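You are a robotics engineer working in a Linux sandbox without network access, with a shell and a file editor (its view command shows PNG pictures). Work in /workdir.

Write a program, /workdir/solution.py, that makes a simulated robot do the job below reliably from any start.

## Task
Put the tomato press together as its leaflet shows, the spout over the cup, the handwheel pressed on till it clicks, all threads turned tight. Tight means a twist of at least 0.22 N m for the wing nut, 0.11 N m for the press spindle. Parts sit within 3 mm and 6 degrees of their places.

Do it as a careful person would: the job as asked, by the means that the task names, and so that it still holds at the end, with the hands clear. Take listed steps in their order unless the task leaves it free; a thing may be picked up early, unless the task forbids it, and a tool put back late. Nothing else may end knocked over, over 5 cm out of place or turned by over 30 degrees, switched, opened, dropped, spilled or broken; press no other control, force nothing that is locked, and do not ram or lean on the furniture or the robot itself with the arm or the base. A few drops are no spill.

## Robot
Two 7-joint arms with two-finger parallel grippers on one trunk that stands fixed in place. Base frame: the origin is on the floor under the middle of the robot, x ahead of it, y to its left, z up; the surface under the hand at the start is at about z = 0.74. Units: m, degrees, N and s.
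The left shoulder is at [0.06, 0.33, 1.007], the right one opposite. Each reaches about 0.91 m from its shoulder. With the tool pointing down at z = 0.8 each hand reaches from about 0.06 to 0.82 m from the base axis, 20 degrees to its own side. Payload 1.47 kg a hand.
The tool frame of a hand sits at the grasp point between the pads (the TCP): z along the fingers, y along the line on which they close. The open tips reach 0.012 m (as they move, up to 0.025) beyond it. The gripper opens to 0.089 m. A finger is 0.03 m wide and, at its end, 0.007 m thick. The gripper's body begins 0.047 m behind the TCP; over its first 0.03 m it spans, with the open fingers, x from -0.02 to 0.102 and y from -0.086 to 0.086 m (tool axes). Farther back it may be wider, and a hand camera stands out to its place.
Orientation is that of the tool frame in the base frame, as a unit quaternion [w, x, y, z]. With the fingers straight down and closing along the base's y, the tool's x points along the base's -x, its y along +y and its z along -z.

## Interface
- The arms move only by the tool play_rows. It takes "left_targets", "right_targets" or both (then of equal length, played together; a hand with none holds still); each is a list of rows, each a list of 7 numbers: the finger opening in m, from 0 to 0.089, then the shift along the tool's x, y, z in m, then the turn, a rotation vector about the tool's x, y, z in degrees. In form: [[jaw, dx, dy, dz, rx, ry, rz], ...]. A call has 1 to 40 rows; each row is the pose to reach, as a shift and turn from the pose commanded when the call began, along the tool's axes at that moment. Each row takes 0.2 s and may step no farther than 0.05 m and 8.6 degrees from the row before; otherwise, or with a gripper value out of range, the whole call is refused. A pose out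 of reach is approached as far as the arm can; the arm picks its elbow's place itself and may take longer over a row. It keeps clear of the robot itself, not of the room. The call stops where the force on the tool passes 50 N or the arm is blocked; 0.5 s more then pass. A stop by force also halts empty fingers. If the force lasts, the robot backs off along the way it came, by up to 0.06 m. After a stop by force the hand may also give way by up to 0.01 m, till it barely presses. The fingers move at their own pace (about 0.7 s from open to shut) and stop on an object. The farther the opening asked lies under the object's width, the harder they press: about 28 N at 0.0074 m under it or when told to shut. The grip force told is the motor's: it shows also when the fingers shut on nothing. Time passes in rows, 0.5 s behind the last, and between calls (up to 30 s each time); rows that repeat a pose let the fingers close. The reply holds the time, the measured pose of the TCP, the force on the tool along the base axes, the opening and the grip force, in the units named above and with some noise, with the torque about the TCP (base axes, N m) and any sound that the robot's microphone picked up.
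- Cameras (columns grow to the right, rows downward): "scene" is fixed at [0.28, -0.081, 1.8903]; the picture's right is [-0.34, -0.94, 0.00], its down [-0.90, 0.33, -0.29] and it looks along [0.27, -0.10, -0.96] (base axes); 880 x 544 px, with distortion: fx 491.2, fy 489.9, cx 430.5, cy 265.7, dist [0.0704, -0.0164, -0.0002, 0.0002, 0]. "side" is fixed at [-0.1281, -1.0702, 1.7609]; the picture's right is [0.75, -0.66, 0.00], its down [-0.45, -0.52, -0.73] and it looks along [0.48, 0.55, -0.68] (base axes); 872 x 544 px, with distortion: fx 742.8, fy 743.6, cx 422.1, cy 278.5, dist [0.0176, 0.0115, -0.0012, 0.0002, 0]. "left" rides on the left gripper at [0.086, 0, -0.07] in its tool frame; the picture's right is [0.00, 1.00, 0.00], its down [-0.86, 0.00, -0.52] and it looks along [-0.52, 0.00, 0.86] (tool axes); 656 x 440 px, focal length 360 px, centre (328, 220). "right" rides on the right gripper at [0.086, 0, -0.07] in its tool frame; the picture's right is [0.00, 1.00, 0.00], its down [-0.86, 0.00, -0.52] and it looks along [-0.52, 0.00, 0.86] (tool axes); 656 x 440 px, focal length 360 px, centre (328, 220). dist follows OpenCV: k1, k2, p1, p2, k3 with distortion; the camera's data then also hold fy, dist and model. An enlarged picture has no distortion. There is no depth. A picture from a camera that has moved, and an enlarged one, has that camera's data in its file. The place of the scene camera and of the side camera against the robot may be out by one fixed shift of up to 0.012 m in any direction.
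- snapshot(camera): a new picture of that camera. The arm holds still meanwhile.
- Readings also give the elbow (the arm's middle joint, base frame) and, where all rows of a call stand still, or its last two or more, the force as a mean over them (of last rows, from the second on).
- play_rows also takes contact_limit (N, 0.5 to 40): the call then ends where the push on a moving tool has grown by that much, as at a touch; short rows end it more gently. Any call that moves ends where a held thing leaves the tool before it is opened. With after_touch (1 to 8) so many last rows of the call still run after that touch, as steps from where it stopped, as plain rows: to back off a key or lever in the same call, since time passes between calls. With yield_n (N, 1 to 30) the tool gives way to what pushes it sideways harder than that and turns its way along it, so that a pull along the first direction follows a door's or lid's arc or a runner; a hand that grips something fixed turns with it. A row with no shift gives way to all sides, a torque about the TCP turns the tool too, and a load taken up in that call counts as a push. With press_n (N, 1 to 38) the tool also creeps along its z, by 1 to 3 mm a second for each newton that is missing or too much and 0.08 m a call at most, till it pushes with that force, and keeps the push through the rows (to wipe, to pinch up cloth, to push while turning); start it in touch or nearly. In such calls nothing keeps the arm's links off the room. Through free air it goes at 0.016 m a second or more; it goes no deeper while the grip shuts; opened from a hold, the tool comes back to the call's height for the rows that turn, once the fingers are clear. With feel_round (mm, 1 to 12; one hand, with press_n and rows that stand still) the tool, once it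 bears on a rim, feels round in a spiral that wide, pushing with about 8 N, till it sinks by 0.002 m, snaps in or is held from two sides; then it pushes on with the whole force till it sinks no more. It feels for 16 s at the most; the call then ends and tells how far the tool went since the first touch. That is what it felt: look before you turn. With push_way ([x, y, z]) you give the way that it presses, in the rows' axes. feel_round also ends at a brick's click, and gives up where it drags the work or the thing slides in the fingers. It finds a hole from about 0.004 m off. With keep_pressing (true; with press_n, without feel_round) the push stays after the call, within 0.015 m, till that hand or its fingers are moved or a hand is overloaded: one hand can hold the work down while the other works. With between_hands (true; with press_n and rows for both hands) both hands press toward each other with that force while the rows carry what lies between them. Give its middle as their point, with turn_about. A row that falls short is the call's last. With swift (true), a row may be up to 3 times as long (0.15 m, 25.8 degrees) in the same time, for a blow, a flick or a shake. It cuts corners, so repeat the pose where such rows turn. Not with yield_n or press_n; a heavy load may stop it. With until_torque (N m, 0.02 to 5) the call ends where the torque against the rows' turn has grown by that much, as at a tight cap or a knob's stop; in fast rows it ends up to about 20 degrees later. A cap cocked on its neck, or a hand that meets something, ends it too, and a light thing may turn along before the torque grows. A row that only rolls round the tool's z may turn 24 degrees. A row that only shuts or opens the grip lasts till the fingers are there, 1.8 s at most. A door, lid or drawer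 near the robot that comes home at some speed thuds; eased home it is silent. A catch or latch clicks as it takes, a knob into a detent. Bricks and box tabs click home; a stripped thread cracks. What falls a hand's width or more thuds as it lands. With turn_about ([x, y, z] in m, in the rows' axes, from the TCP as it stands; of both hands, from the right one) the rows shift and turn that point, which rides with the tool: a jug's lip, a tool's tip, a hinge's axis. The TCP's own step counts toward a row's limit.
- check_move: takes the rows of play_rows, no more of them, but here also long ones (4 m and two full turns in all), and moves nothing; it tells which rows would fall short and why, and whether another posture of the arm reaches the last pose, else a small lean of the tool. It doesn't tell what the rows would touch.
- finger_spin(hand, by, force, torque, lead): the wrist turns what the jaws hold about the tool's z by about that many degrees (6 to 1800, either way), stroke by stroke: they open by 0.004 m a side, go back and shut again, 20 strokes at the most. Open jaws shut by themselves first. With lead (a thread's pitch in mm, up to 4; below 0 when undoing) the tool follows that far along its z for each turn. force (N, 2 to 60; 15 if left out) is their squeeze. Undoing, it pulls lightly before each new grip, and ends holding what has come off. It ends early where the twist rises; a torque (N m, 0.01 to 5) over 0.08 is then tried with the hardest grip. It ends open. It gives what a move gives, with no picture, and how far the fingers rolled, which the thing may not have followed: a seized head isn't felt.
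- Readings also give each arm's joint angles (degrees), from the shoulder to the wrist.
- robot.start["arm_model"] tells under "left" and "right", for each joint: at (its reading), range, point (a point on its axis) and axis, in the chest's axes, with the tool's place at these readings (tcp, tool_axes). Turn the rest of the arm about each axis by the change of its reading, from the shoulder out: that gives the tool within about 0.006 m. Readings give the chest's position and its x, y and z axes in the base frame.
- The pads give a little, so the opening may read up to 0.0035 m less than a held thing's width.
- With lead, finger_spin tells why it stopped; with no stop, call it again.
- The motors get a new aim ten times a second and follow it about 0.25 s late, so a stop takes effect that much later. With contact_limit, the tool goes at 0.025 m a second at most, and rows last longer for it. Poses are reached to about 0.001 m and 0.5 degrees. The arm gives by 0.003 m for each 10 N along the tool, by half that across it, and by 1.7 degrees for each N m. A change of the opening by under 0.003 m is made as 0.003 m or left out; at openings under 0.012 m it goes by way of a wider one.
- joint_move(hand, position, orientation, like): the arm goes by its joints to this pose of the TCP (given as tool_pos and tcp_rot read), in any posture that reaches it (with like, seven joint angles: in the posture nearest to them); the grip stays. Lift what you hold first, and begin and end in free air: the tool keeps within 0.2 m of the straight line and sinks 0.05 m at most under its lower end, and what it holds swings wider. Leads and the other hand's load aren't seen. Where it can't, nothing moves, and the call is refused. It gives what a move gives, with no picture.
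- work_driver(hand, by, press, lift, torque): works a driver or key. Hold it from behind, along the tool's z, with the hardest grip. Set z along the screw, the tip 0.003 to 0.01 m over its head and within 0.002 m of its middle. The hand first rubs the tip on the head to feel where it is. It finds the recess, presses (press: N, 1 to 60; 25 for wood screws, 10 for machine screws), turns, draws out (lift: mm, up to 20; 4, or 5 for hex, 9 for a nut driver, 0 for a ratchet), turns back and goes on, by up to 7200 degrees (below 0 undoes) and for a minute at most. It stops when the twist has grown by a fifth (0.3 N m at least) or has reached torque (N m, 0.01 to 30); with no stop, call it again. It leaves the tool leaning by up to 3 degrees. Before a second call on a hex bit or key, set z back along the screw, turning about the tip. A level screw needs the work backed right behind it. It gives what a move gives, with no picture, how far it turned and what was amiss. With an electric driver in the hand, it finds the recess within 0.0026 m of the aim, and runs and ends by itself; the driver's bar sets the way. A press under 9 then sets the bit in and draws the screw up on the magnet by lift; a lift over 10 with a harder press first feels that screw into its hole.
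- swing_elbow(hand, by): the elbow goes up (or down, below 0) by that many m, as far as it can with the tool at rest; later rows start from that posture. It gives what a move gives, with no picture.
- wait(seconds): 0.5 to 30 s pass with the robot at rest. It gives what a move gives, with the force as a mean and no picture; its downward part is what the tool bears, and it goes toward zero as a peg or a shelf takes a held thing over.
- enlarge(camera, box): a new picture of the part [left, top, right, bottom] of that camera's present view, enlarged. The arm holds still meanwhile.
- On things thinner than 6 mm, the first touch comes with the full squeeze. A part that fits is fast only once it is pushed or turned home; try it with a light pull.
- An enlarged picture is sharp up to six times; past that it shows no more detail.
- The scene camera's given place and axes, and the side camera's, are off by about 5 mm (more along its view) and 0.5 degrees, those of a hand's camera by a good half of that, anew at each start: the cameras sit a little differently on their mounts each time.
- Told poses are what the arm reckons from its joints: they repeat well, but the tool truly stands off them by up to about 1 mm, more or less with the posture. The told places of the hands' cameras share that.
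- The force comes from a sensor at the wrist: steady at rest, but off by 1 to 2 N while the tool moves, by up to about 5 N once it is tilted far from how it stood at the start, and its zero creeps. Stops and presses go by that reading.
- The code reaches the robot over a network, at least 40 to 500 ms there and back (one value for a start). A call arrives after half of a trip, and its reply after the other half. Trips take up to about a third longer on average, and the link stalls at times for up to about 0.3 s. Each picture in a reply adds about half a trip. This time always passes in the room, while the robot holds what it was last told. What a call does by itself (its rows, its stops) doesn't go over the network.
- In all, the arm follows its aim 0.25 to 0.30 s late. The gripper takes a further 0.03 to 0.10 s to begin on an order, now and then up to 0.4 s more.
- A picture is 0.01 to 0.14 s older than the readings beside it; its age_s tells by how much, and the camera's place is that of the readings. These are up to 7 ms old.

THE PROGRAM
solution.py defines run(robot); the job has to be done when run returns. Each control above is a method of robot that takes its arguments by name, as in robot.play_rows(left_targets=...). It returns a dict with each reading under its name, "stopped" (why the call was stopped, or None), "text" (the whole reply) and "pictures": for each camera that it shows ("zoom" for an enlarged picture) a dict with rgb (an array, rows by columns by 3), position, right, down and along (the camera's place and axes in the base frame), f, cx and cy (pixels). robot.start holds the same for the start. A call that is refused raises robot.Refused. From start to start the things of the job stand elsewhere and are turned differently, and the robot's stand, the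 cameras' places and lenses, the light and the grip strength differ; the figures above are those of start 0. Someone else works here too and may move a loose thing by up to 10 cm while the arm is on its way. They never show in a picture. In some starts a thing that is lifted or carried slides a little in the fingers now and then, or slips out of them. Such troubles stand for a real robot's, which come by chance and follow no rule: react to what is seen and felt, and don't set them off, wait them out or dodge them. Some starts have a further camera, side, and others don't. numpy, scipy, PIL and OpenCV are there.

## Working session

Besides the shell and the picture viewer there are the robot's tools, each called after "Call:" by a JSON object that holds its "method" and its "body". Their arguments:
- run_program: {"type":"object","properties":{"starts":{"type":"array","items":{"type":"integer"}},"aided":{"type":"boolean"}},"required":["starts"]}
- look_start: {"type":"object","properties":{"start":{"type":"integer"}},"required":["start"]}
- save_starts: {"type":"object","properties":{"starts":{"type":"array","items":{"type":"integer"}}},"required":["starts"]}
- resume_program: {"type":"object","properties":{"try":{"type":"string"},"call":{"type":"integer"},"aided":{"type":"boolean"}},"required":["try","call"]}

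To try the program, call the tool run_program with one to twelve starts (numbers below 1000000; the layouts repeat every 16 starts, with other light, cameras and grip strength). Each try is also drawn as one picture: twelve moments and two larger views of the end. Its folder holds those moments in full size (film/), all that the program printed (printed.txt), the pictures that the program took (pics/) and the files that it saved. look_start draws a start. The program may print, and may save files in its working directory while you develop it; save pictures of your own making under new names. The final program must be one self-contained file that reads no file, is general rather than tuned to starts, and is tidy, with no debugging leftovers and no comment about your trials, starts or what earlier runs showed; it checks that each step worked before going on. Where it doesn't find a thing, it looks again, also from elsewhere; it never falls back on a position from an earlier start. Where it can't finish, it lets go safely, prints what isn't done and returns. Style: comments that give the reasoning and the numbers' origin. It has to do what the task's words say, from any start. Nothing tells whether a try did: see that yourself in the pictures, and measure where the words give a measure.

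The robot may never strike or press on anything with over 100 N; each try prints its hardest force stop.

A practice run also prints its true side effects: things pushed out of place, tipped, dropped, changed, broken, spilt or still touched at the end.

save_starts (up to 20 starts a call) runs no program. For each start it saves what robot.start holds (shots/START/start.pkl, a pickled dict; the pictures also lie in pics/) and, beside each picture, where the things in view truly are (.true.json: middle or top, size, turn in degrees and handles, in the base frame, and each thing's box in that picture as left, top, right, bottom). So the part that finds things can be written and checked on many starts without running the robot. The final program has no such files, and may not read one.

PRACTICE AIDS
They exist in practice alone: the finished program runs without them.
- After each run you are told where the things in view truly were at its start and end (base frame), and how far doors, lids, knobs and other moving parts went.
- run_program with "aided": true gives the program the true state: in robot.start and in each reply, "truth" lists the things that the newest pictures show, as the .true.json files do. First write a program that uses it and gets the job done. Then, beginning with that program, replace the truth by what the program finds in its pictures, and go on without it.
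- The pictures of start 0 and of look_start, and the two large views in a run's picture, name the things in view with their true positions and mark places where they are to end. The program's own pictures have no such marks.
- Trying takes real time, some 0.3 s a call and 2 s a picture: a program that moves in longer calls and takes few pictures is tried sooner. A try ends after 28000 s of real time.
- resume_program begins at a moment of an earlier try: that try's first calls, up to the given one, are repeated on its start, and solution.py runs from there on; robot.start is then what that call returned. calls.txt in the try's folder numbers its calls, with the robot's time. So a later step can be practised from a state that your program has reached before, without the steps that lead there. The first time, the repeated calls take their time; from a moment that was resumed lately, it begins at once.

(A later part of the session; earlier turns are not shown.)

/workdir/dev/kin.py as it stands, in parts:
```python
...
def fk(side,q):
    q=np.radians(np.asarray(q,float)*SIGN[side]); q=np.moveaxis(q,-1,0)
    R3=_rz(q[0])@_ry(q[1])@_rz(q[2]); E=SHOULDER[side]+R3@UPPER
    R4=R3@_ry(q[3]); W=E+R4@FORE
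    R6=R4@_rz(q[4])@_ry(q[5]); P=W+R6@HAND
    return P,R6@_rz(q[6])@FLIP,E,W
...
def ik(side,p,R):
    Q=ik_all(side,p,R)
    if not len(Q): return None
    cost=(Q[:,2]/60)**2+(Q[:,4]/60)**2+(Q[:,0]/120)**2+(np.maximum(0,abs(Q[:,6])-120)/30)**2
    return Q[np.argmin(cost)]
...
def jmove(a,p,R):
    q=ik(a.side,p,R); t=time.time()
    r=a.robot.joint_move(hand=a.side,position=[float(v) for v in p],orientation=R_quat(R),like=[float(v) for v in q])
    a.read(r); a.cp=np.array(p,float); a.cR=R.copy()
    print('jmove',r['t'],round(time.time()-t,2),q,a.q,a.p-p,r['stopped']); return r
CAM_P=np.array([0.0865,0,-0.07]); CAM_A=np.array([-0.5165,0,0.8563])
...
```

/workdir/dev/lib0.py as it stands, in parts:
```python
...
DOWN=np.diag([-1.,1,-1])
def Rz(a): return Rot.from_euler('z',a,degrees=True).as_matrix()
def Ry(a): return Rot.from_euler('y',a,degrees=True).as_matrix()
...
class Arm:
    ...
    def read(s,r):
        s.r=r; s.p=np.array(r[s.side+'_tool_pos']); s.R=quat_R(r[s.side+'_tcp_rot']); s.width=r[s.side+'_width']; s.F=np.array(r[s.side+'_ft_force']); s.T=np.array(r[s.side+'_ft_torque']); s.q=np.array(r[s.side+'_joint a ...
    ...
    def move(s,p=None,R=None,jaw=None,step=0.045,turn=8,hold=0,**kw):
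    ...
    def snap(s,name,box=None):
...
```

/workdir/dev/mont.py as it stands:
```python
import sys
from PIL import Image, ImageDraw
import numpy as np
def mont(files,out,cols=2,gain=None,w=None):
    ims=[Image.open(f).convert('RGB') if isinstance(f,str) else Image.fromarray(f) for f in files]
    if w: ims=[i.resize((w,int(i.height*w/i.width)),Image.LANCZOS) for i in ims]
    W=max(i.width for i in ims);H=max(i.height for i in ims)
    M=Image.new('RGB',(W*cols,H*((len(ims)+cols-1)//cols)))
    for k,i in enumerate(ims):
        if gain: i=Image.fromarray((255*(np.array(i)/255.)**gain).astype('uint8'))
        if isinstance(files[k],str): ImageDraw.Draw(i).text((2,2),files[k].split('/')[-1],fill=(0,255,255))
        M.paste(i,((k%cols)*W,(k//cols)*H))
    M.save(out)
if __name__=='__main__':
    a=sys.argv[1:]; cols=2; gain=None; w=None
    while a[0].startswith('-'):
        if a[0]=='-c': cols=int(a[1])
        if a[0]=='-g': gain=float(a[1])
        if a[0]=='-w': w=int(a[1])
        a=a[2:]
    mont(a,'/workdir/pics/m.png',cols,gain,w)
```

View /workdir/pics/m.png

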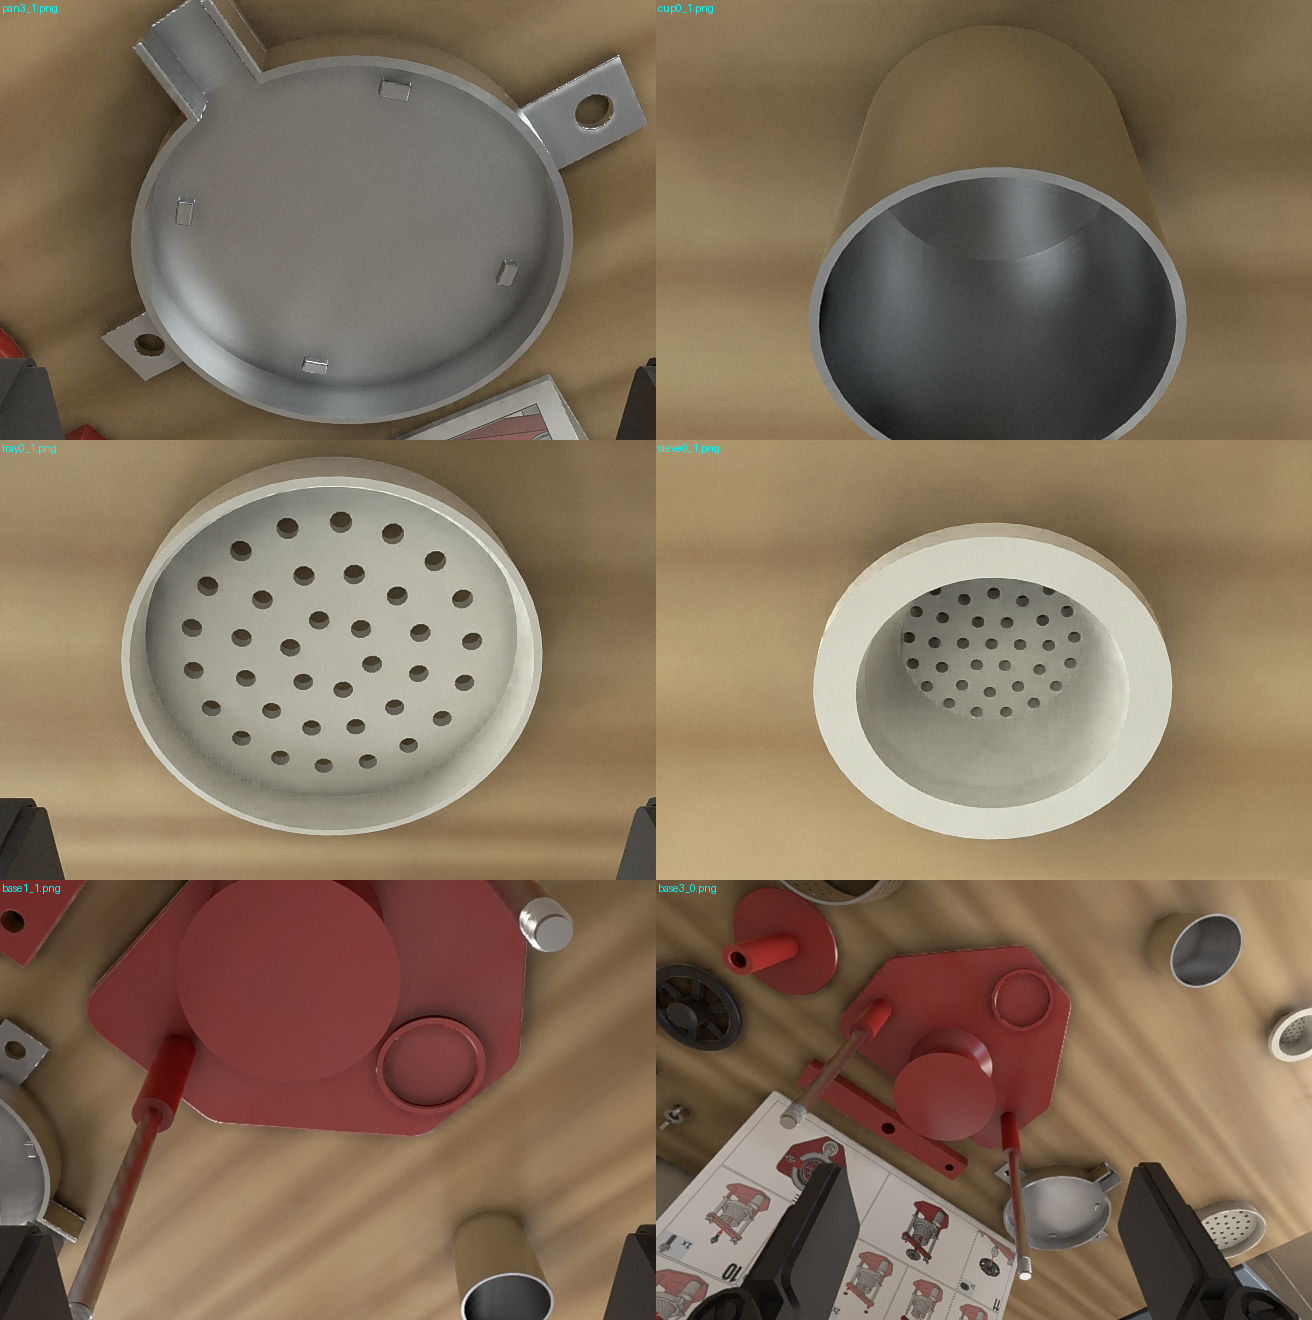

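```bash
cd /workdir; cat > dev/tools.py <<'EOF'
import numpy as np, pickle, cv2, glob, json
from scipy.spatial.transform import Rotation as Rot
from scipy.optimize import least_squares
from scipy import ndimage
from PIL import Image
np.set_printoptions(precision=4, suppress=True, linewidth=200)
def quat_R(q): return Rot.from_quat([q[1],q[2],q[3],q[0]]).as_matrix()
def ortho(M):
    u,_,v=np.linalg.svd(M); return u@v
class V:
    def __init__(s,pic,corr=None):
        s.rgb=pic['rgb']; s.C0=np.array(pic['position'],float); s.A0=ortho(np.array([pic['right'],pic['down'],pic['along']],float).T)
        s.f=pic['f']; s.c=np.array([pic['cx'],pic['cy']],float); s.set(corr)
    def set(s,corr):
        if corr is None: corr=np.zeros(6)
        s.C=s.C0+s.A0@corr[:3]; s.A=s.A0@Rot.from_rotvec(corr[3:]).as_matrix()
    def proj(s,P):
        Q=(np.asarray(P)-s.C)@s.A; return Q[...,:2]/Q[...,2:]*s.f+s.c-0.5
    def ray(s,uv):
        d=(np.asarray(uv,float)+0.5-s.c)/s.f; d=np.concatenate([d,np.ones(d.shape[:-1]+(1,))],-1); return d@s.A.T
    def at_z(s,uv,z):
        d=s.ray(uv); return s.C+d*((z-s.C[2])/d[...,2:])
def load(f,corr=None):
    d=pickle.load(open(f,'rb')); v=V(d['pic'],corr); v.d=d; v.name=f.split('/')[-1]; return v
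def tri(views,uvs):
    M=np.zeros((3,3));b=np.zeros(3)
    for v,uv in zip(views,uvs):
        d=v.ray(uv); d/=np.linalg.norm(d); N=np.eye(3)-np.outer(d,d); M+=N; b+=N@v.C
    return np.linalg.solve(M,b)
def ba(views,verbose=True):
    sift=cv2.SIFT_create(contrastThreshold=0.015); K=[]
    for v in views:
        k,d=sift.detectAndCompute(cv2.cvtColor(v.rgb,cv2.COLOR_RGB2GRAY),None); K.append((np.array([p.pt for p in k])-0.25,d))
    pairs=[]
    for i in range(len(views)):
        for j in range(i):
            if K[i][1] is None or K[j][1] is None: continue
            if np.linalg.norm(views[i].C-views[j].C)<0.03: continue
            m=[a for a,b in cv2.BFMatcher().knnMatch(K[i][1],K[j][1],k=2) if a.distance<0.7*b.distance]
            if len(m)<5: continue
            pairs.append((i,j,K[i][0][[a.queryIdx for a in m]],K[j][0][[a.trainIdx for a in m]]))
    def res(x):
        for v in views: v.set(x[:6])
        o=[]
        for i,j,a,b in pairs:
            da=views[i].ray(a);db=views[j].ray(b);t=views[j].C-views[i].C
            na=np.cross(t,db)@views[i].A; nb=np.cross(t,da)@views[j].A
            e=np.einsum('ij,ij->i',da,np.cross(t,db))
            o.append(e/np.sqrt((na[:,:2]**2).sum(1)/views[i].f**2+(nb[:,:2]**2).sum(1)/views[j].f**2))
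        return np.concatenate(o)
    x=np.zeros(6)
    for sc in (3,1,0.5):
        r=least_squares(res,x,loss='cauchy',f_scale=sc,x_scale=1e-3); x=r.x
    e=res(x)
    if verbose: print(len(e),'inl',(abs(e)<1).sum(),'med',np.median(abs(e[abs(e)<3])),'corr mm',x[:3]*1000,'deg',np.degrees(x[3:]))
    return x
EOF
cat > /tmp/t.py <<'EOF'
import sys; sys.path.insert(0,'/workdir/dev')
from tools import *
for s in range(16):
    d=pickle.load(open(f'/workdir/shots/{s}/start.pkl','rb'))
    for side in ('left','right'):
        R=quat_R(d[side+'_tcp_rot']);p=d['pictures'][side]
        if s<5: print(s,side,R.T@(p['position']-d[side+'_tool_pos']),R.T@p['along'])
D='/workdir/runs/004_start0/'
for pat in (['base?_0','rack?_0','spin?_0','pad?_0'],['base?_0'],['base?_[123]'],['base?_?','rack?_?'],['pan?_0','tray?_0','sieve?_0','cup?_0'],['pan?_?','tray?_?','sieve?_?','cup?_?']):
    vs=[load(f) for p in pat for f in sorted(glob.glob(D+p+'.pkl'))]
    ba(vs)
vs=[load(f) for f in sorted(glob.glob(D+'*_0.pkl'))]
print(np.mean([v.d['R'].T@(v.C-v.d['p']) for v in vs],0), np.mean([v.d['R'].T@v.A for v in vs],0))
EOF
python3 /tmp/t.py
```

```text
0 left [ 0.0863  0.0011 -0.0698] [-0.5161  0.0015  0.8566]
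0 right [ 0.0868 -0.0002 -0.0696] [-0.5168  0.0011  0.8561]
1 left [ 0.0866  0.0013 -0.0698] [-0.5167  0.0005  0.8562]
1 right [ 0.0869 -0.0003 -0.0695] [-0.5157  0.0011  0.8568]
2 left [ 0.0868  0.0008 -0.0695] [-0.5172  0.0006  0.8558]
2 right [ 0.0868 -0.0005 -0.0696] [-0.5177  0.0002  0.8555]
3 left [ 0.0861 -0.0007 -0.0698] [-0.5177  0.0012  0.8555]
3 right [ 0.0871  0.0002 -0.0687] [-0.5181  0.0014  0.8553]
4 left [ 0.0858  0.0004 -0.0696] [-0.518  -0.0013  0.8553]
4 right [ 0.0867  0.0003 -0.0698] [-0.5174 -0.0005  0.8558]
3885 inl 691 med 0.40295042159722283 corr mm [ -2.3414  14.4954 -28.6661] deg [0.0671 0.1765 0.1676]
1056 inl 482 med 0.22428293829602172 corr mm [  4.6569 -45.7843 -46.2329] deg [ 0.0723 -0.9058  1.9696]
2262 inl 402 med 0.4183861607825996 corr mm [ -2.0863  25.8824 -76.8554] deg [0.1225 0.0745 0.4663]
10381 inl 1486 med 0.38851891894177265 corr mm [ -2.8771  19.1498 -36.6248] deg [0.0867 0.2606 0.1085]
524 inl 91 med 0.6484167321978426 corr mm [ -1.2997 -22.8264  46.8126] deg [ 1.6059 -0.1755 -0.2012]
1148 inl 155 med 0.693329161140837 corr mm [  12.5695 -220.3768  439.2827] deg [20.7412 -4.2905  8.7904]
[ 0.0863 -0.0001 -0.0696] [[ 0.0006 -0.8559 -0.5172]
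 [ 1.      0.0006  0.0002]
 [ 0.0001 -0.5172  0.8559]]
```

```bash
cd /workdir; cat > /tmp/t.py <<'EOF'
import sys; sys.path.insert(0,'/workdir/dev')
from tools import *
exec(open('/workdir/dev/lib0.py').read()); exec(open('/workdir/dev/kin.py').read())
D='/workdir/runs/004_start0/'
M=np.array([[0,-0.8560,-0.5170],[1,0,0],[0,-0.5170,0.8560]]);M=ortho(M)
for f in sorted(glob.glob(D+'*_0.pkl')):
    v=load(f); Rt=v.A@M.T; side='left' if v.name[:3] in('pan','tra','sie','cup') else 'right'
    P,RR,_,_=fk(side,v.d['q'])
    print(v.name[:7],side[0],(v.C-Rt@[0.0864,0,-0.0698]-v.d['p'])*1000,(v.C-Rt@[0.0864,0,-0.0698]-v.d['cp'])*1000,Rot.from_matrix(Rt@v.d['R'].T).as_rotvec(degrees=True).round(2),((P-v.d['p'])*1000).round(1))
EOF
python3 /tmp/t.py
```

```text
base0_0 r [-0.6372 -0.1939 -0.3286] [-0.4872  0.0061 -0.2186] [ 0.01 -0.    0.04] [ 0.1 -0.2  0.3]
base1_0 r [-0.6687  0.1072 -0.1222] [-1.0702  0.4087  0.0878] [ 0.04  0.04 -0.01] [-0.  -0.   0.4]
base2_0 r [-0.7618  0.11   -0.3369] [-0.7618  0.16   -0.5269] [0.09 0.01 0.09] [-0.1 -0.6  0.1]
base3_0 r [-0.3248  0.2514 -0.041 ] [-0.0233 -0.3471 -0.231 ] [0.01 0.09 0.04] [-0.2  0.3 -0.4]
base4_0 r [-0.3309  0.1014 -0.3923] [-0.5294 -0.3    -0.1823] [0.02 0.01 0.1 ] [ 0.3 -0.5 -0.1]
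base5_0 r [-0.5629  0.247  -0.2577] [-0.3629 -0.303  -0.4477] [0.04 0.14 0.06] [-0.5  0.5  0. ]
base6_0 r [-0.8475  0.1776 -0.6406] [-0.6489 -0.3238 -0.8306] [0.   0.   0.05] [-0.3 -0.1 -0. ]
cup0_0. l [-0.1589  0.926  -0.0506] [-0.1589  1.626  -0.2106] [0.05 0.08 0.02] [-0.7 -0.3 -0.7]
cup1_0. l [-0.0043  1.2503  0.0623] [-0.1043  1.5503  0.0023] [0.04 0.16 0.  ] [ 0.  0. -0.]
cup2_0. l [0.0718 1.0038 0.0486] [ 0.0718  1.0038 -0.1114] [0.09 0.08 0.04] [-0.4  0.1 -0.7]
pad0_0. r [-0.9499 -0.0985 -0.4375] [-1.0499 -0.1985 -1.0975] [0.08 0.04 0.1 ] [ 0.4 -0.   0.4]
pad1_0. r [-0.5709  0.0566 -0.2057] [-0.7709  0.3566 -1.0657] [0.05 0.07 0.06] [0.4 0.2 0.3]
pad2_0. r [-0.746  -0.0345 -0.5571] [-0.746   0.2655 -0.9171] [0.05 0.02 0.02] [ 0.1  0.2 -0.1]
pad3_0. r [-0.8319 -0.13   -0.1953] [-1.0827 -0.13   -0.8553] [0.09 0.06 0.04] [-0.  -0.1  0. ]
pan3_0. l [0.188  1.305  0.1126] [-0.3976  1.4925 -0.4624] [0.05 0.07 0.11] [-0.1 -0.2  0.4]
rack0_0 r [-0.7628  0.0976 -0.2735] [-0.5878  0.1976 -0.1485] [0.1  0.1  0.08] [-0.2  0.6 -0.4]
rack1_0 r [-0.7506  0.4722 -0.2863] [-0.9506  0.4972 -0.5613] [ 0.06  0.1  -0.08] [-0.3 -0.6 -0.2]
rack2_0 r [-0.4153 -0.1686 -0.2386] [-0.3153 -0.2936 -0.4136] [0.03 0.06 0.01] [ 0.3 -0.2  0. ]
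rack3_0 r [-0.6223  0.2415 -0.1763] [-0.708  -0.046  -0.5513] [0.   0.01 0.01] [ 0.  -0.1  0.1]
sieve0_ l [-0.1472  1.2928  0.2072] [-0.7472  1.3928 -0.1528] [ 0.02  0.09 -0.03] [ 0.4  0.8 -0.3]
sieve1_ l [0.2084 0.8562 0.0945] [ 0.1084  1.1562 -0.1655] [-0.03  0.06  0.06] [-0.1 -0.1 -0.3]
sieve2_ l [-0.3244  1.1997  0.0246] [-0.6244  0.9997 -0.2354] [-0.    0.06  0.02] [-0.  -0.2  0.3]
spin0_0 r [-0.7088 -0.0346 -0.2403] [-0.9138  0.2654 -0.4113] [ 0.06  0.06 -0.  ] [ 0.1  0.2 -0.2]
spin1_0 r [-0.6139  0.1639 -0.2201] [-0.8139  0.1689  0.0089] [0.05 0.05 0.04] [0.8 0.2 0.7]
spin2_0 r [-0.6383 -0.1502 -0.3377] [-0.4383 -0.2552 -0.2087] [0.04 0.04 0.07] [-0.2 -0.9  0.8]
spin3_0 r [-0.5446  0.2837 -0.1979] [-0.8145  0.4362 -0.1689] [0.06 0.09 0.  ] [-0.3  0.1 -0.7]
tray0_0 l [0.093  1.0711 0.3347] [-0.407   0.8711  0.0747] [0.12 0.09 0.03] [0.5 0.  0.3]
tray1_0 l [-0.1425  1.4592  0.1261] [-0.0425  1.4592 -0.1339] [0.13 0.05 0.  ] [-0.2 -0.1 -0.3]
tray2_0 l [ 0.1832  0.9039 -0.2514] [-0.3168  0.9039 -0.2114] [0.09 0.14 0.04] [-0.2  0.4 -0.3]
```

```bash
cd /workdir; cat > dev/e3.py <<'EOF'
def run(robot):
    import sys,io
    sys.stdout=open('log.txt','w')
    L=Arm(robot,'left'); R=Arm(robot,'right')
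    jmove(L,[0.30,0.40,1.12],Rz(180)@DOWN)
    jmove(R,[0.40,-0.33,1.12],Rz(180)@DOWN)
    def shot(a,target,dist,Rr,name,boxes=(None,),up=1.08):
        p=np.array(target)-Rr@(CAM_P+CAM_A*dist)
        if ik(a.side,p,Rr) is None: print('no ik',name,p); return
        hi=max(up,p[2]); ph=np.array([p[0],p[1],hi])
        while ik(a.side,ph,Rr) is None: ph[0]-=0.01
        if a.cp[2]<up: a.move(a.cp-a.cR[:,2]*0.05); a.move([a.cp[0]-0.05,a.cp[1],up])
        jmove(a,ph,Rr)
        a.move(p,hold=4)
        for i,b in enumerate(boxes): a.snap(f'{name}_{i}',b)
    Z2=[164,110,492,330]
    def fingers(a,tag):
        for w in (0.089,0.06,0.03,0.0):
            a.move(jaw=w,hold=6); a.snap(f'{tag}{int(w*1000)}_0')
            du=w/2/0.105*360
            for k,sg in enumerate((-1,1)):
                u=328+sg*(du+10); u=min(max(u,110),546)
                a.snap(f'{tag}{int(w*1000)}_{k+1}',[int(u-110),235,int(u+110),383])
        a.move(jaw=0.089,hold=4)
    L.move([0.35,0.33,0.95]); fingers(L,'fl'); L.move([0.30,0.40,1.12])
    R.move([0.40,-0.33,1.0]); fingers(R,'fr')
    T=[0.88,-0.2,0.86]
    for i,(yaw,tilt,d) in enumerate(((0,0,.35),(40,0,.35),(-40,0,.35),(90,45,.3),(-90,45,.3),(180,75,.3),(135,60,.3),(-135,60,.3),(45,30,.25),(-45,30,.25),(90,50,.22),(180,70,.22))):
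        shot(R,T,d,Ry(-tilt)@Rz(yaw)@DOWN,f'leaf{i}',boxes=(None,[164,50,492,270]))
    for i,(yaw,tilt) in enumerate(((180,45),(90,30),(-90,30),(30,10))):
        shot(R,[0.759,-0.462,0.754],0.2,Ry(-tilt)@Rz(yaw)@DOWN,f'wheel{i}',boxes=(Z2,))
    for i,(yaw,tilt) in enumerate(((180,60),(90,45),(-90,45),(30,20))):
        shot(R,[0.866,-0.474,0.751],0.2,Ry(-tilt)@Rz(yaw)@DOWN,f'nut{i}',boxes=([263,176,393,264],))
    for i,yaw in enumerate((180,90,30)):
        shot(R,[0.637,-0.428,0.79],0.22,Rz(yaw)@DOWN,f'plate{i}',boxes=(Z2,))
    for i,yaw in enumerate((180,90,-90)):
        shot(R,[0.52,-0.435,0.78],0.25,Rz(yaw)@DOWN,f'basket{i}',boxes=(Z2,))
    for i,yaw in enumerate((180,90,-90)):
        shot(R,[0.491,-0.575,0.772],0.2,Rz(yaw)@DOWN,f'washer{i}',boxes=([228,153,428,287],))
    R.move([0.4,-0.5,1.1])
    for n,b in (('a',[425,195,515,300]),('b',[370,320,430,365]),('c',[470,290,570,410]),('d',[520,230,620,310]),('e',[225,245,345,320])):
        r=robot.enlarge(camera='side',box=b); p=r['pictures']['zoom']; pickle.dump(dict(pic=p),open(f'side{n}.pkl','wb')); Image.fromarray(p['rgb']).save(f'side{n}.png')
    sys.stdout.close(); sys.stdout=sys.__stdout__
EOF
cat dev/lib0.py dev/kin.py dev/e3.py > solution.py
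```

```text
(no output)
```

Call:
{"method": "run_program", "body": {"starts": [0], "aided": true}}

```text
start 0: the program ran to its end; ended at 285 s after 184 calls; force stops 0; side effects: none; picture: runs/005_start0/film.png
truly, at the start (base frame, m): juice cup middle [0.377, -0.172, 0.77], turned -100.0 degrees; seed sieve middle [0.334, -0.008, 0.75], turned 148.0 degrees; juice pan middle [0.668, 0.023, 0.751], turned -88.0 degrees; drain tray middle [0.533, 0.236, 0.749], turned 77.0 degrees; press basket middle [0.52, -0.435, 0.776], turned -90.0 degrees; pressing plate middle [0.637, -0.428, 0.781], turned -88.0 degrees; thrust pad middle [0.423, -0.369, 0.749], turned -40.0 degrees; spacer tube middle [0.561, -0.547, 0.814], turned -90.0 degrees; washer middle [0.491, -0.547, 0.772], turned -90.0 degrees; spacer tube middle [0.618, -0.547, 0.814], turned -90.0 degrees; washer middle [0.491, -0.601, 0.772], turned -90.0 degrees; crossbeam middle [0.731, -0.235, 0.748], turned -86.0 degrees; wing nut middle [0.901, -0.425, 0.751], turned 175.0 degrees; wing nut middle [0.866, -0.474, 0.751], turned 166.0 degrees; press spindle middle [0.512, -0.721, 0.753], turned -140.0 degrees; handwheel middle [0.759, -0.462, 0.754], turned -101.0 degrees
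truly, at the end (base frame, m): juice cup middle [0.377, -0.172, 0.77], turned -100.0 degrees; seed sieve middle [0.334, -0.008, 0.75], turned 148.0 degrees; juice pan middle [0.668, 0.023, 0.751], turned -88.0 degrees; drain tray middle [0.533, 0.236, 0.749], turned 77.0 degrees; press basket middle [0.52, -0.435, 0.776], turned -90.0 degrees; pressing plate middle [0.637, -0.428, 0.781], turned -88.0 degrees; thrust pad middle [0.423, -0.369, 0.749], turned -40.0 degrees; spacer tube middle [0.561, -0.547, 0.814], turned -90.0 degrees; washer middle [0.491, -0.547, 0.772], turned -90.0 degrees; spacer tube middle [0.618, -0.547, 0.814], turned -90.0 degrees; washer middle [0.491, -0.601, 0.772], turned -90.0 degrees; crossbeam middle [0.731, -0.235, 0.748], turned -86.0 degrees; wing nut middle [0.901, -0.425, 0.751], turned 175.0 degrees; wing nut middle [0.866, -0.474, 0.751], turned 166.0 degrees; press spindle middle [0.512, -0.721, 0.753], turned -140.0 degrees; handwheel middle [0.759, -0.462, 0.754], turned -101.0 degrees
```

```bash
cd /workdir/runs/005_start0; grep "no ik" log.txt; python3 ../../dev/mont.py -g 0.6 -w 500 fr89_1.png fr60_1.png fr30_2.png fr0_1.png fr30_0.png fl60_0.png -c 3 2>/dev/null || python3 ../../dev/mont.py -c 3 -g 0.6 -w 560 fr89_1.png fr60_1.png fr30_2.png fr0_1.png fr30_0.png fl60_0.png; cp ../../pics/m.png ../../pics/m1.png;  python3 ../../dev/mont.py -c 3 -w 560 -g 0.6 wheel0_0.png wheel3_0.png nut0_0.png nut1_0.png nut3_0.png plate0_0.png washer1_0.png sided.png sidee.png
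```

```text
no ik leaf0 [ 0.7857 -0.2     1.0897]
no ik leaf1 [ 0.8078 -0.2606  1.0897]
no ik leaf2 [ 0.8078 -0.1394  1.0897]
```

View /workdir/pics/m1.png

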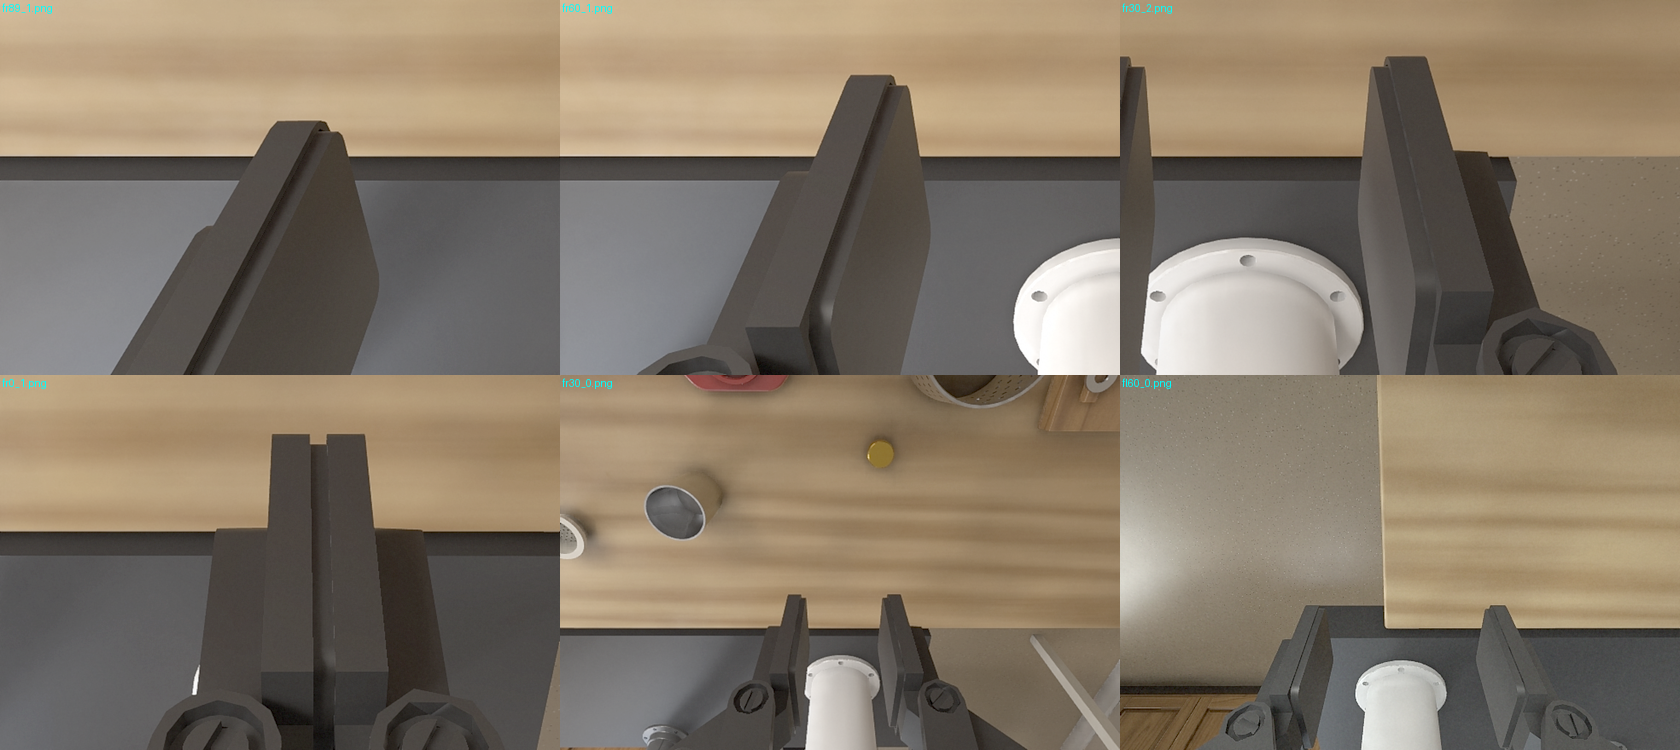

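View /workdir/pics/m.png

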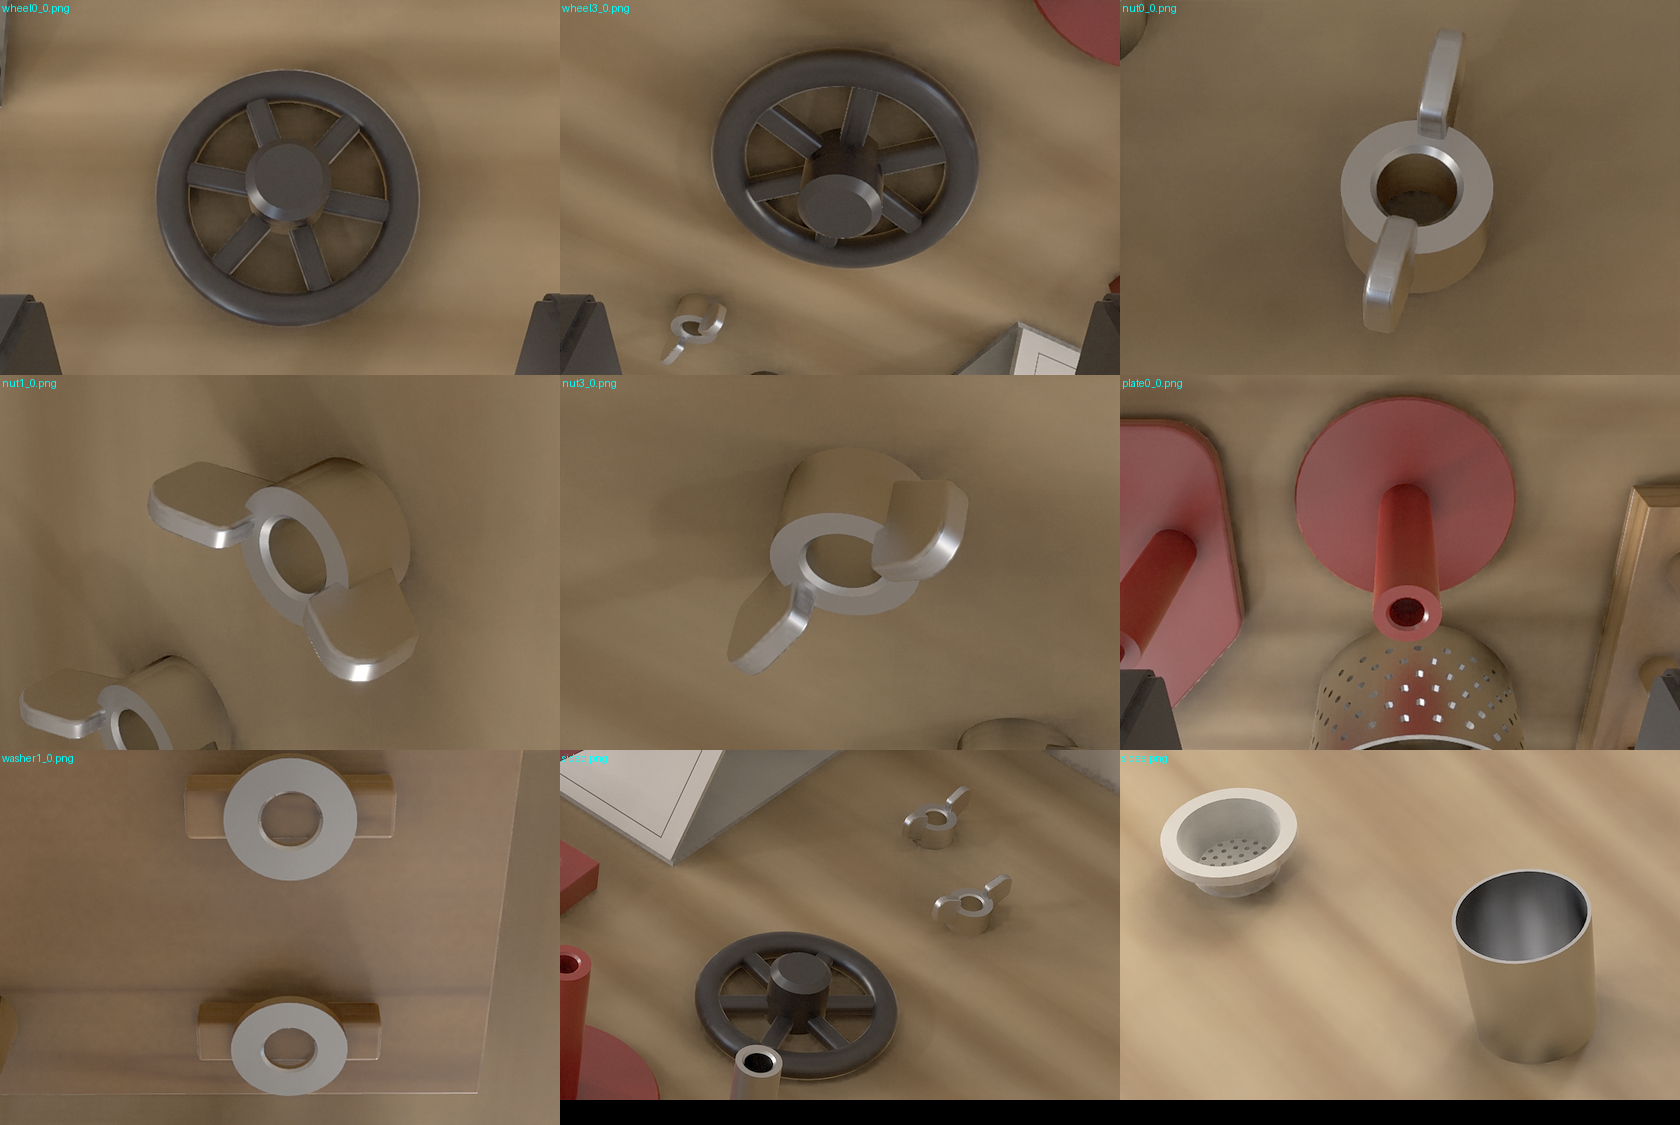

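```bash
cd /workdir; cat > /tmp/t.py <<'EOF'
import sys; sys.path.insert(0,'/workdir/dev')
from tools import *
D='/workdir/runs/005_start0/'
vs=[load(f) for f in sorted(glob.glob(D+'leaf*_1.pkl')+glob.glob(D+'leaf*_0.pkl'))]
# rough plane from matches
sift=cv2.SIFT_create(contrastThreshold=0.02)
def plane_pts(v,uv,pl):
    n=np.array([-np.cos(pl[1])*np.cos(pl[2]),-np.cos(pl[1])*np.sin(pl[2]),np.sin(pl[1])]); o=np.array([pl[0],-0.2,0.86])
    d=v.ray(uv); return v.C+d*(((o-v.C)@n)/(d@n))[:,None]
def frame(pl):
    n=np.array([-np.cos(pl[1])*np.cos(pl[2]),-np.cos(pl[1])*np.sin(pl[2]),np.sin(pl[1])]); o=np.array([pl[0],-0.2,0.86])
    ex=np.cross([0,0,1],n); ex/=np.linalg.norm(ex); ey=np.cross(ex,n); return o,ex,ey
K=[sift.detectAndCompute(cv2.cvtColor(v.rgb,cv2.COLOR_RGB2GRAY),None) for v in vs]
P=[]
for i in range(len(vs)):
  for j in range(i):
    if np.linalg.norm(vs[i].C-vs[j].C)<0.03: continue
    for a,b in cv2.BFMatcher().knnMatch(K[i][1],K[j][1],k=2):
        if a.distance<0.6*b.distance:
            X=tri([vs[i],vs[j]],[K[i][0][a.queryIdx].pt,K[j][0][a.trainIdx].pt])
            if np.linalg.norm(vs[i].proj(X)-K[i][0][a.queryIdx].pt)<8 and 0.76<X[0]<1.1 and 0.75<X[2]<1.1: P.append(X)
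P=np.array(P); r=least_squares(lambda x:P[:,0]-x[0]-x[1]*(P[:,1]+0.2)-x[2]*(P[:,2]-0.86),[0.88,0,0.5],loss='cauchy',f_scale=0.003); print(len(P),r.x)
pl=np.array([r.x[0],np.arctan(r.x[2]),-np.arctan(r.x[1])]); corr=np.zeros(6)
for it in range(3):
    o,ex,ey=frame(pl); S=0.0005
    gx,gy=np.meshgrid(np.arange(-500,500)*S,np.arange(-400,300)*S); G=o+gx[...,None]*ex+gy[...,None]*ey
    W=[];KK=[];MK=[]
    for v in vs:
        v.set(corr); uv=v.proj(G).astype('float32'); g=cv2.cvtColor(v.rgb,cv2.COLOR_RGB2GRAY)
        m=np.full(g.shape,255,'uint8')
        if v.f<400: m[275:]=0
        w=cv2.remap(g,uv[...,0],uv[...,1],cv2.INTER_CUBIC); m=cv2.erode(cv2.remap(m,uv[...,0],uv[...,1],cv2.INTER_NEAREST),np.ones((41,41),'uint8'))
        W.append(w);MK.append(m)
    if it==2: Image.fromarray(W[1]).save('/workdir/pics/m.png')
    pairs=[]
    for i in range(len(vs)):
        c=cv2.goodFeaturesToTrack(W[i],150,0.05,15,mask=MK[i])
        if c is None: continue
        c=c[:,0].astype(int)
        for j in range(i):
            if np.linalg.norm(vs[i].C-vs[j].C)<0.03: continue
            A=[];B=[]
            for x,y in c:
                Rr=30 if it==0 else 8
                if not MK[j][y,x] or min(x,y)<50 or x>950 or y>650: continue
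                m=cv2.matchTemplate(W[j][y-16-Rr:y+17+Rr,x-16-Rr:x+17+Rr],W[i][y-16:y+17,x-16:x+17],cv2.TM_CCOEFF_NORMED)
                k=np.unravel_index(m.argmax(),m.shape)
                if m[k]<0.8 or min(k)==0 or max(k)==2*Rr: continue
                sp=lambda a,b,c:0.5*(a-c)/(a-2*b+c)
                dy=k[0]-Rr+sp(m[k[0]-1,k[1]],m[k],m[k[0]+1,k[1]]);dx=k[1]-Rr+sp(m[k[0],k[1]-1],m[k],m[k[0],k[1]+1])
                A.append(vs[i].proj(G[y,x]));B.append(vs[j].proj(G[y,x]+dx*S*ex+dy*S*ey))
            if len(A)>5: pairs.append((i,j,np.array(A),np.array(B)))
    def res(x):
        for v in vs: v.set(x[:6])
        return np.concatenate([(plane_pts(vs[i],a,x[6:])-plane_pts(vs[j],b,x[6:])).ravel() for i,j,a,b in pairs])*1000
    r=least_squares(res,np.r_[corr,pl],loss='cauchy',f_scale=1 if it==0 else .3,x_scale=1e-3); corr=r.x[:6];pl=r.x[6:]
    print(len(r.fun),np.median(abs(r.fun)),np.percentile(abs(r.fun),90),corr[:3]*1000,np.degrees(corr[3:]),pl[0],np.degrees(pl[1:]))
np.save('/workdir/dev/corr0_right.npy',corr)
for (u,v) in [(0,0)]: print(frame(pl))
EOF
python3 /tmp/t.py
```

```text
14546 [ 0.8519 -0.0183  0.5745]
21351 0.06977235675809101 0.17407974206984367 [-1.9358  0.162  -3.5141] [0.0368 0.1458 0.0776] 0.8515347885164039 [30.0187  1.3847]
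22020 0.05463319921800158 0.1507494775143836 [-1.9112  0.1688 -3.5172] [0.0381 0.1409 0.0889] 0.8515321818799078 [30.0203  1.3781]
22134 0.05451446512109992 0.1506354107961322 [-1.9092  0.1703 -3.5256] [0.0386 0.1405 0.0904] 0.8515330449167794 [30.0198  1.3768]
(array([ 0.8515, -0.2   ,  0.86  ]), array([ 0.024 , -0.9997,  0.    ]), array([-0.5002, -0.012 , -0.8659]))
```

```bash
cd /workdir; cat >> dev/tools.py <<'EOF'
def prep(v,sig=0.8):
    im=np.log(cv2.GaussianBlur(v.rgb.astype('float32'),(0,0),sig)+8)
    v.gx=cv2.Sobel(im,cv2.CV_32F,1,0)/8; v.gy=cv2.Sobel(im,cv2.CV_32F,0,1)/8
def samp(im,uv):
    sh=uv.shape[:-1]; uv=uv.reshape(-1,2).astype('float32'); n=len(uv); pad=(-n)%1000
    uv=np.concatenate([uv,np.zeros((pad,2),'float32')]).reshape(-1,1000,2)
    o=cv2.remap(im,uv[...,0],uv[...,1],cv2.INTER_LINEAR); return o.reshape((-1,)+o.shape[2:])[:n].reshape(sh+o.shape[2:])
TH=np.linspace(0,2*np.pi,90,endpoint=False); U=np.stack([np.cos(TH),np.sin(TH),0*TH],1); TT=np.stack([-np.sin(TH),np.cos(TH),0*TH],1)
def circ_score(vs,X):
    X=np.atleast_2d(X); P=X[:,None,:3]+X[:,None,3:4]*U; tot=0
    for v in vs:
        uv=v.proj(P); t=v.proj(P+1e-4*TT)-uv; t/=np.linalg.norm(t,axis=-1,keepdims=True)
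        gx=samp(v.gx,uv);gy=samp(v.gy,uv)
        gn=np.linalg.norm(gx*t[...,1:]-gy*t[...,:1],axis=-1); gt=np.linalg.norm(gx*t[...,:1]+gy*t[...,1:],axis=-1)
        tot=tot+np.sqrt(np.maximum(gn-gt,0)).mean(1)
    return tot/len(vs)
def fit_circle(vs,x,span=(3,3,4,2)):
    x=np.array(x,float); rng=np.random.default_rng(0); s=np.array(span)/1000.
    for it in range(14):
        X=x+rng.uniform(-1,1,(1500 if it<3 else 300,4))*s; X[0]=x; sc=circ_score(vs,X); x=X[sc.argmax()]
        if it>=1: s=s*0.7
    return x,sc.max()
def scan(vs,xy,rr,zz,n=8,step=0.25):
    r=np.arange(rr[0],rr[1],step)/1000;z=np.arange(zz[0],zz[1],step)/1000+0.74
    S=np.array([circ_score(vs,np.stack([r*0+xy[0],r*0+xy[1],r*0+zi,r],1)) for zi in z])
    pk=(S==ndimage.maximum_filter(S,5)); I=np.argwhere(pk); I=I[np.argsort(-S[pk])][:n]
    return ' '.join(f'(r{r[j]*1000:.2f} h{(z[i]-0.74)*1000:.2f} s{S[i,j]:.2f})' for i,j in I)
def views(pats,corr):
    vs=[load(f,corr) for p in pats for f in sorted(glob.glob('/workdir/runs/'+p+'.pkl'))]
    for v in vs: prep(v)
    return vs
def seen(vs,P,m=20):
    o=[]
    for v in vs:
        uv=v.proj(P)
        if m<uv[0]<v.rgb.shape[1]-m and m<uv[1]<v.rgb.shape[0]-m: o.append(v)
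    return o
EOF
cat > /tmp/t.py <<'EOF'
import sys; sys.path.insert(0,'/workdir/dev')
from tools import *
c=np.load('/workdir/dev/corr0_right.npy')
B=views(['004*/base?_0'],c); BZ=views(['004*/base?_[123]'],c)
r1=tri([B[0],B[2]],[(531,255),(241,128)]); r2=tri([B[0],B[2]],[(185,255),(273,385)]); print(r1,r2)
ped=tri([B[0],B[2]],[(348,157),(283,183)]); ring=tri([B[0],B[2]],[(343,225),(390,158)]); print(ped,ring)
def go(name,vs,x,rr,zz,span=(3,3,4,2),n=8):
    vs=seen(vs,x[:3]); x,s=fit_circle(vs,x,span); print(name,len(vs),x[:2],'h',round((x[2]-0.74)*1000,2),'r',round(x[3]*1000,2),round(s,2)); print('    ',scan(vs,x,rr,zz,n)); return x
p=go('ped',B+BZ,[*ped,0.05],(25,60),(5,100))
g=go('ring',B+BZ,[*ring,0.027],(20,34),(5,25))
a=go('rod1',BZ,[*r1,0.004],(2,7),((r1[2]-0.74)*1000-18,(r1[2]-0.74)*1000+3),(1.5,1.5,2,1))
b=go('rod2',BZ,[*r2,0.004],(2,7),((r1[2]-0.74)*1000-18,(r1[2]-0.74)*1000+3),(1.5,1.5,2,1))
print(np.linalg.norm(a[:2]-b[:2]),(a+b)/2-p,np.linalg.norm(g[:2]-p[:2]),np.degrees(np.arctan2(*(g-p)[1::-1])),np.degrees(np.arctan2(*(a-b)[1::-1])))
print(scan(seen(B+BZ,[a[0],a[1],0.82]),a,(4,14),(5,110)))
RK=views(['004*/rack?_[123]','005*/washer?_0'],c)
go('tube',RK,[0.561,-0.547,0.866,0.009],(3,11),(118,130),(1.5,1.5,2,1))
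go('tube',RK,[0.618,-0.547,0.866,0.009],(3,11),(118,130),(1.5,1.5,2,1))
go('washer',RK,[0.491,-0.547,0.773,0.0125],(3,14),(25,37),(1.5,1.5,2,1))
go('washer',RK,[0.491,-0.601,0.773,0.0125],(3,14),(25,37),(1.5,1.5,2,1))
go('pad',views(['004*/pad?_1'],c),[0.423,-0.369,0.758,0.012],(3,15),(0,22),(1.5,1.5,2,1))
go('plate',views(['005*/plate?_0'],c),[0.637,-0.428,0.823,0.01],(3,14),(75,88))
go('plate',views(['005*/plate?_0'],c),[0.637,-0.428,0.745,0.047],(40,50),(-2,12))
go('basket',views(['005*/basket?_0'],c),[0.52,-0.435,0.812,0.0515],(45,55),(66,76))
go('wheel',views(['005*/wheel?_0'],c),[0.759,-0.462,0.768,0.012],(8,48),(-2,32),n=14)
go('nut',views(['005*/nut?_0'],c),[0.866,-0.474,0.752,0.0095],(3,11),(-2,16),(1,1,3,.5))
EOF
python3 /tmp/t.py
```

```text
[ 0.6185 -0.3285  0.9522] [ 0.6183 -0.1408  0.9506]
[ 0.6198 -0.2356  0.8125] [ 0.5131 -0.2359  0.7534]
ped 18 [ 0.6192 -0.2348] h 79.96 r 47.89 0.32
     (r48.00 h80.00 s0.31) (r45.75 h11.00 s0.17) (r46.00 h12.00 s0.17) (r35.75 h32.00 s0.11) (r56.00 h65.75 s0.10) (r57.75 h63.00 s0.10) (r34.25 h27.50 s0.10) (r58.75 h61.25 s0.10)
ring 18 [ 0.513  -0.2341] h 14.9 r 26.33 0.47
     (r26.25 h15.00 s0.47) (r30.50 h15.75 s0.37) (r28.50 h10.25 s0.36) (r28.75 h8.75 s0.36) (r28.25 h21.00 s0.27) (r23.50 h16.50 s0.25) (r33.25 h17.75 s0.21)
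rod1 4 [ 0.6192 -0.3289] h 213.23 r 4.34 0.47
     (r4.25 h213.24 s0.46) (r5.25 h202.99 s0.36) (r5.25 h211.24 s0.34) (r6.50 h207.24 s0.29) (r3.00 h195.99 s0.23) (r2.25 h194.49 s0.22) (r2.00 h200.74 s0.10) (r6.75 h195.24 s0.06)
rod2 6 [ 0.6193 -0.1411] h 213.0 r 4.51 0.46
     (r4.50 h212.99 s0.46) (r4.00 h213.99 s0.42) (r5.25 h202.49 s0.38) (r5.25 h211.24 s0.32) (r3.50 h198.24 s0.25) (r2.00 h194.49 s0.22) (r5.00 h195.49 s0.15) (r2.00 h207.74 s0.15)
0.1877545376163465 [ 0.     -0.0002  0.1332 -0.0435] 0.10621611406120246 179.62430594956177 -90.00516470135537
(r9.75 h79.50 s0.23) (r10.50 h13.25 s0.19) (r5.50 h80.75 s0.16) (r4.50 h78.50 s0.16) (r5.00 h89.75 s0.13) (r10.25 h56.00 s0.13) (r10.00 h53.00 s0.12) (r10.50 h29.50 s0.12)
tube 3 [ 0.5597 -0.547 ] h 125.19 r 9.08 0.6
     (r5.25 h124.00 s1.05) (r9.00 h125.25 s0.59) (r6.50 h125.50 s0.51) (r6.75 h122.25 s0.48) (r7.50 h127.00 s0.40) (r8.00 h123.50 s0.33)
tube 3 [ 0.6167 -0.5471] h 125.3 r 9.08 0.54
     (r5.50 h124.00 s0.89) (r9.00 h125.25 s0.53) (r6.50 h125.50 s0.49) (r7.50 h127.50 s0.37) (r7.00 h121.25 s0.33) (r3.25 h119.00 s0.23) (r8.00 h123.00 s0.23) (r9.25 h118.00 s0.20)
washer 8 [ 0.4898 -0.5472] h 33.19 r 12.58 0.59
     (r5.50 h32.50 s0.60) (r12.50 h33.25 s0.58) (r9.25 h26.50 s0.22) (r13.75 h25.25 s0.11) (r3.00 h25.00 s0.06)
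washer 7 [ 0.4898 -0.601 ] h 33.1 r 12.57 0.6
     (r5.50 h32.25 s0.62) (r12.50 h33.00 s0.59) (r10.50 h27.25 s0.18) (r7.50 h27.75 s0.17) (r8.25 h25.25 s0.16) (r9.25 h27.00 s0.15) (r6.75 h26.50 s0.15) (r9.75 h36.75 s0.12)
pad 4 [ 0.4223 -0.3689] h 16.35 r 12.94 0.48
     (r13.00 h16.50 s0.45) (r12.00 h17.50 s0.36) (r13.00 h6.75 s0.21) (r10.00 h20.75 s0.14) (r10.00 h11.00 s0.13) (r9.50 h21.50 s0.13) (r8.50 h8.25 s0.12) (r8.00 h7.25 s0.12)
plate 3 [ 0.6364 -0.4284] h 81.5 r 5.57 0.85
     (r5.50 h81.50 s0.84) (r6.50 h83.00 s0.48) (r11.00 h82.50 s0.46) (r8.50 h86.25 s0.33) (r8.25 h77.75 s0.33) (r9.00 h79.00 s0.25) (r10.50 h75.00 s0.20) (r13.25 h86.25 s0.16)
plate 3 [ 0.6365 -0.4284] h 4.6 r 46.9 0.37
     (r47.00 h4.50 s0.36) (r45.75 h6.00 s0.35) (r40.25 h5.25 s0.05) (r41.25 h3.50 s0.05) (r41.75 h8.75 s0.04) (r41.25 h9.75 s0.04) (r40.00 h-2.00 s0.03) (r41.25 h-2.00 s0.03)
basket 3 [ 0.5194 -0.4349] h 71.72 r 49.13 0.75
     (r49.00 h71.75 s0.73) (r51.50 h71.75 s0.57) (r49.75 h73.75 s0.50) (r50.75 h69.75 s0.45) (r53.50 h67.00 s0.27) (r45.50 h68.50 s0.11) (r45.00 h72.00 s0.09) (r54.75 h73.00 s0.07)
wheel 4 [ 0.7579 -0.4625] h 24.91 r 13.52 0.52
     (r13.50 h25.00 s0.52) (r44.00 h8.50 s0.43) (r34.00 h9.00 s0.38) (r35.00 h9.50 s0.36) (r10.50 h28.25 s0.35) (r33.25 h5.00 s0.33) (r33.00 h5.75 s0.32) (r34.00 h5.50 s0.30) (r33.75 h3.00 s0.28) (r35.25 h1.25 s0.24) (r42.50 h0.50 s0.23) (r41.50 h-1.50 s0.23) (r38.50 h-1.25 s0.22) (r37.50 h0.00 s0.21)
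nut 4 [ 0.8649 -0.4747] h 11.53 r 10.01 0.35
     (r5.25 h10.75 s0.48) (r10.00 h11.50 s0.35) (r6.25 h11.50 s0.30) (r7.25 h9.00 s0.17) (r4.00 h9.75 s0.16) (r10.00 h-0.50 s0.15) (r3.75 h13.50 s0.14) (r6.25 h8.25 s0.14)
```

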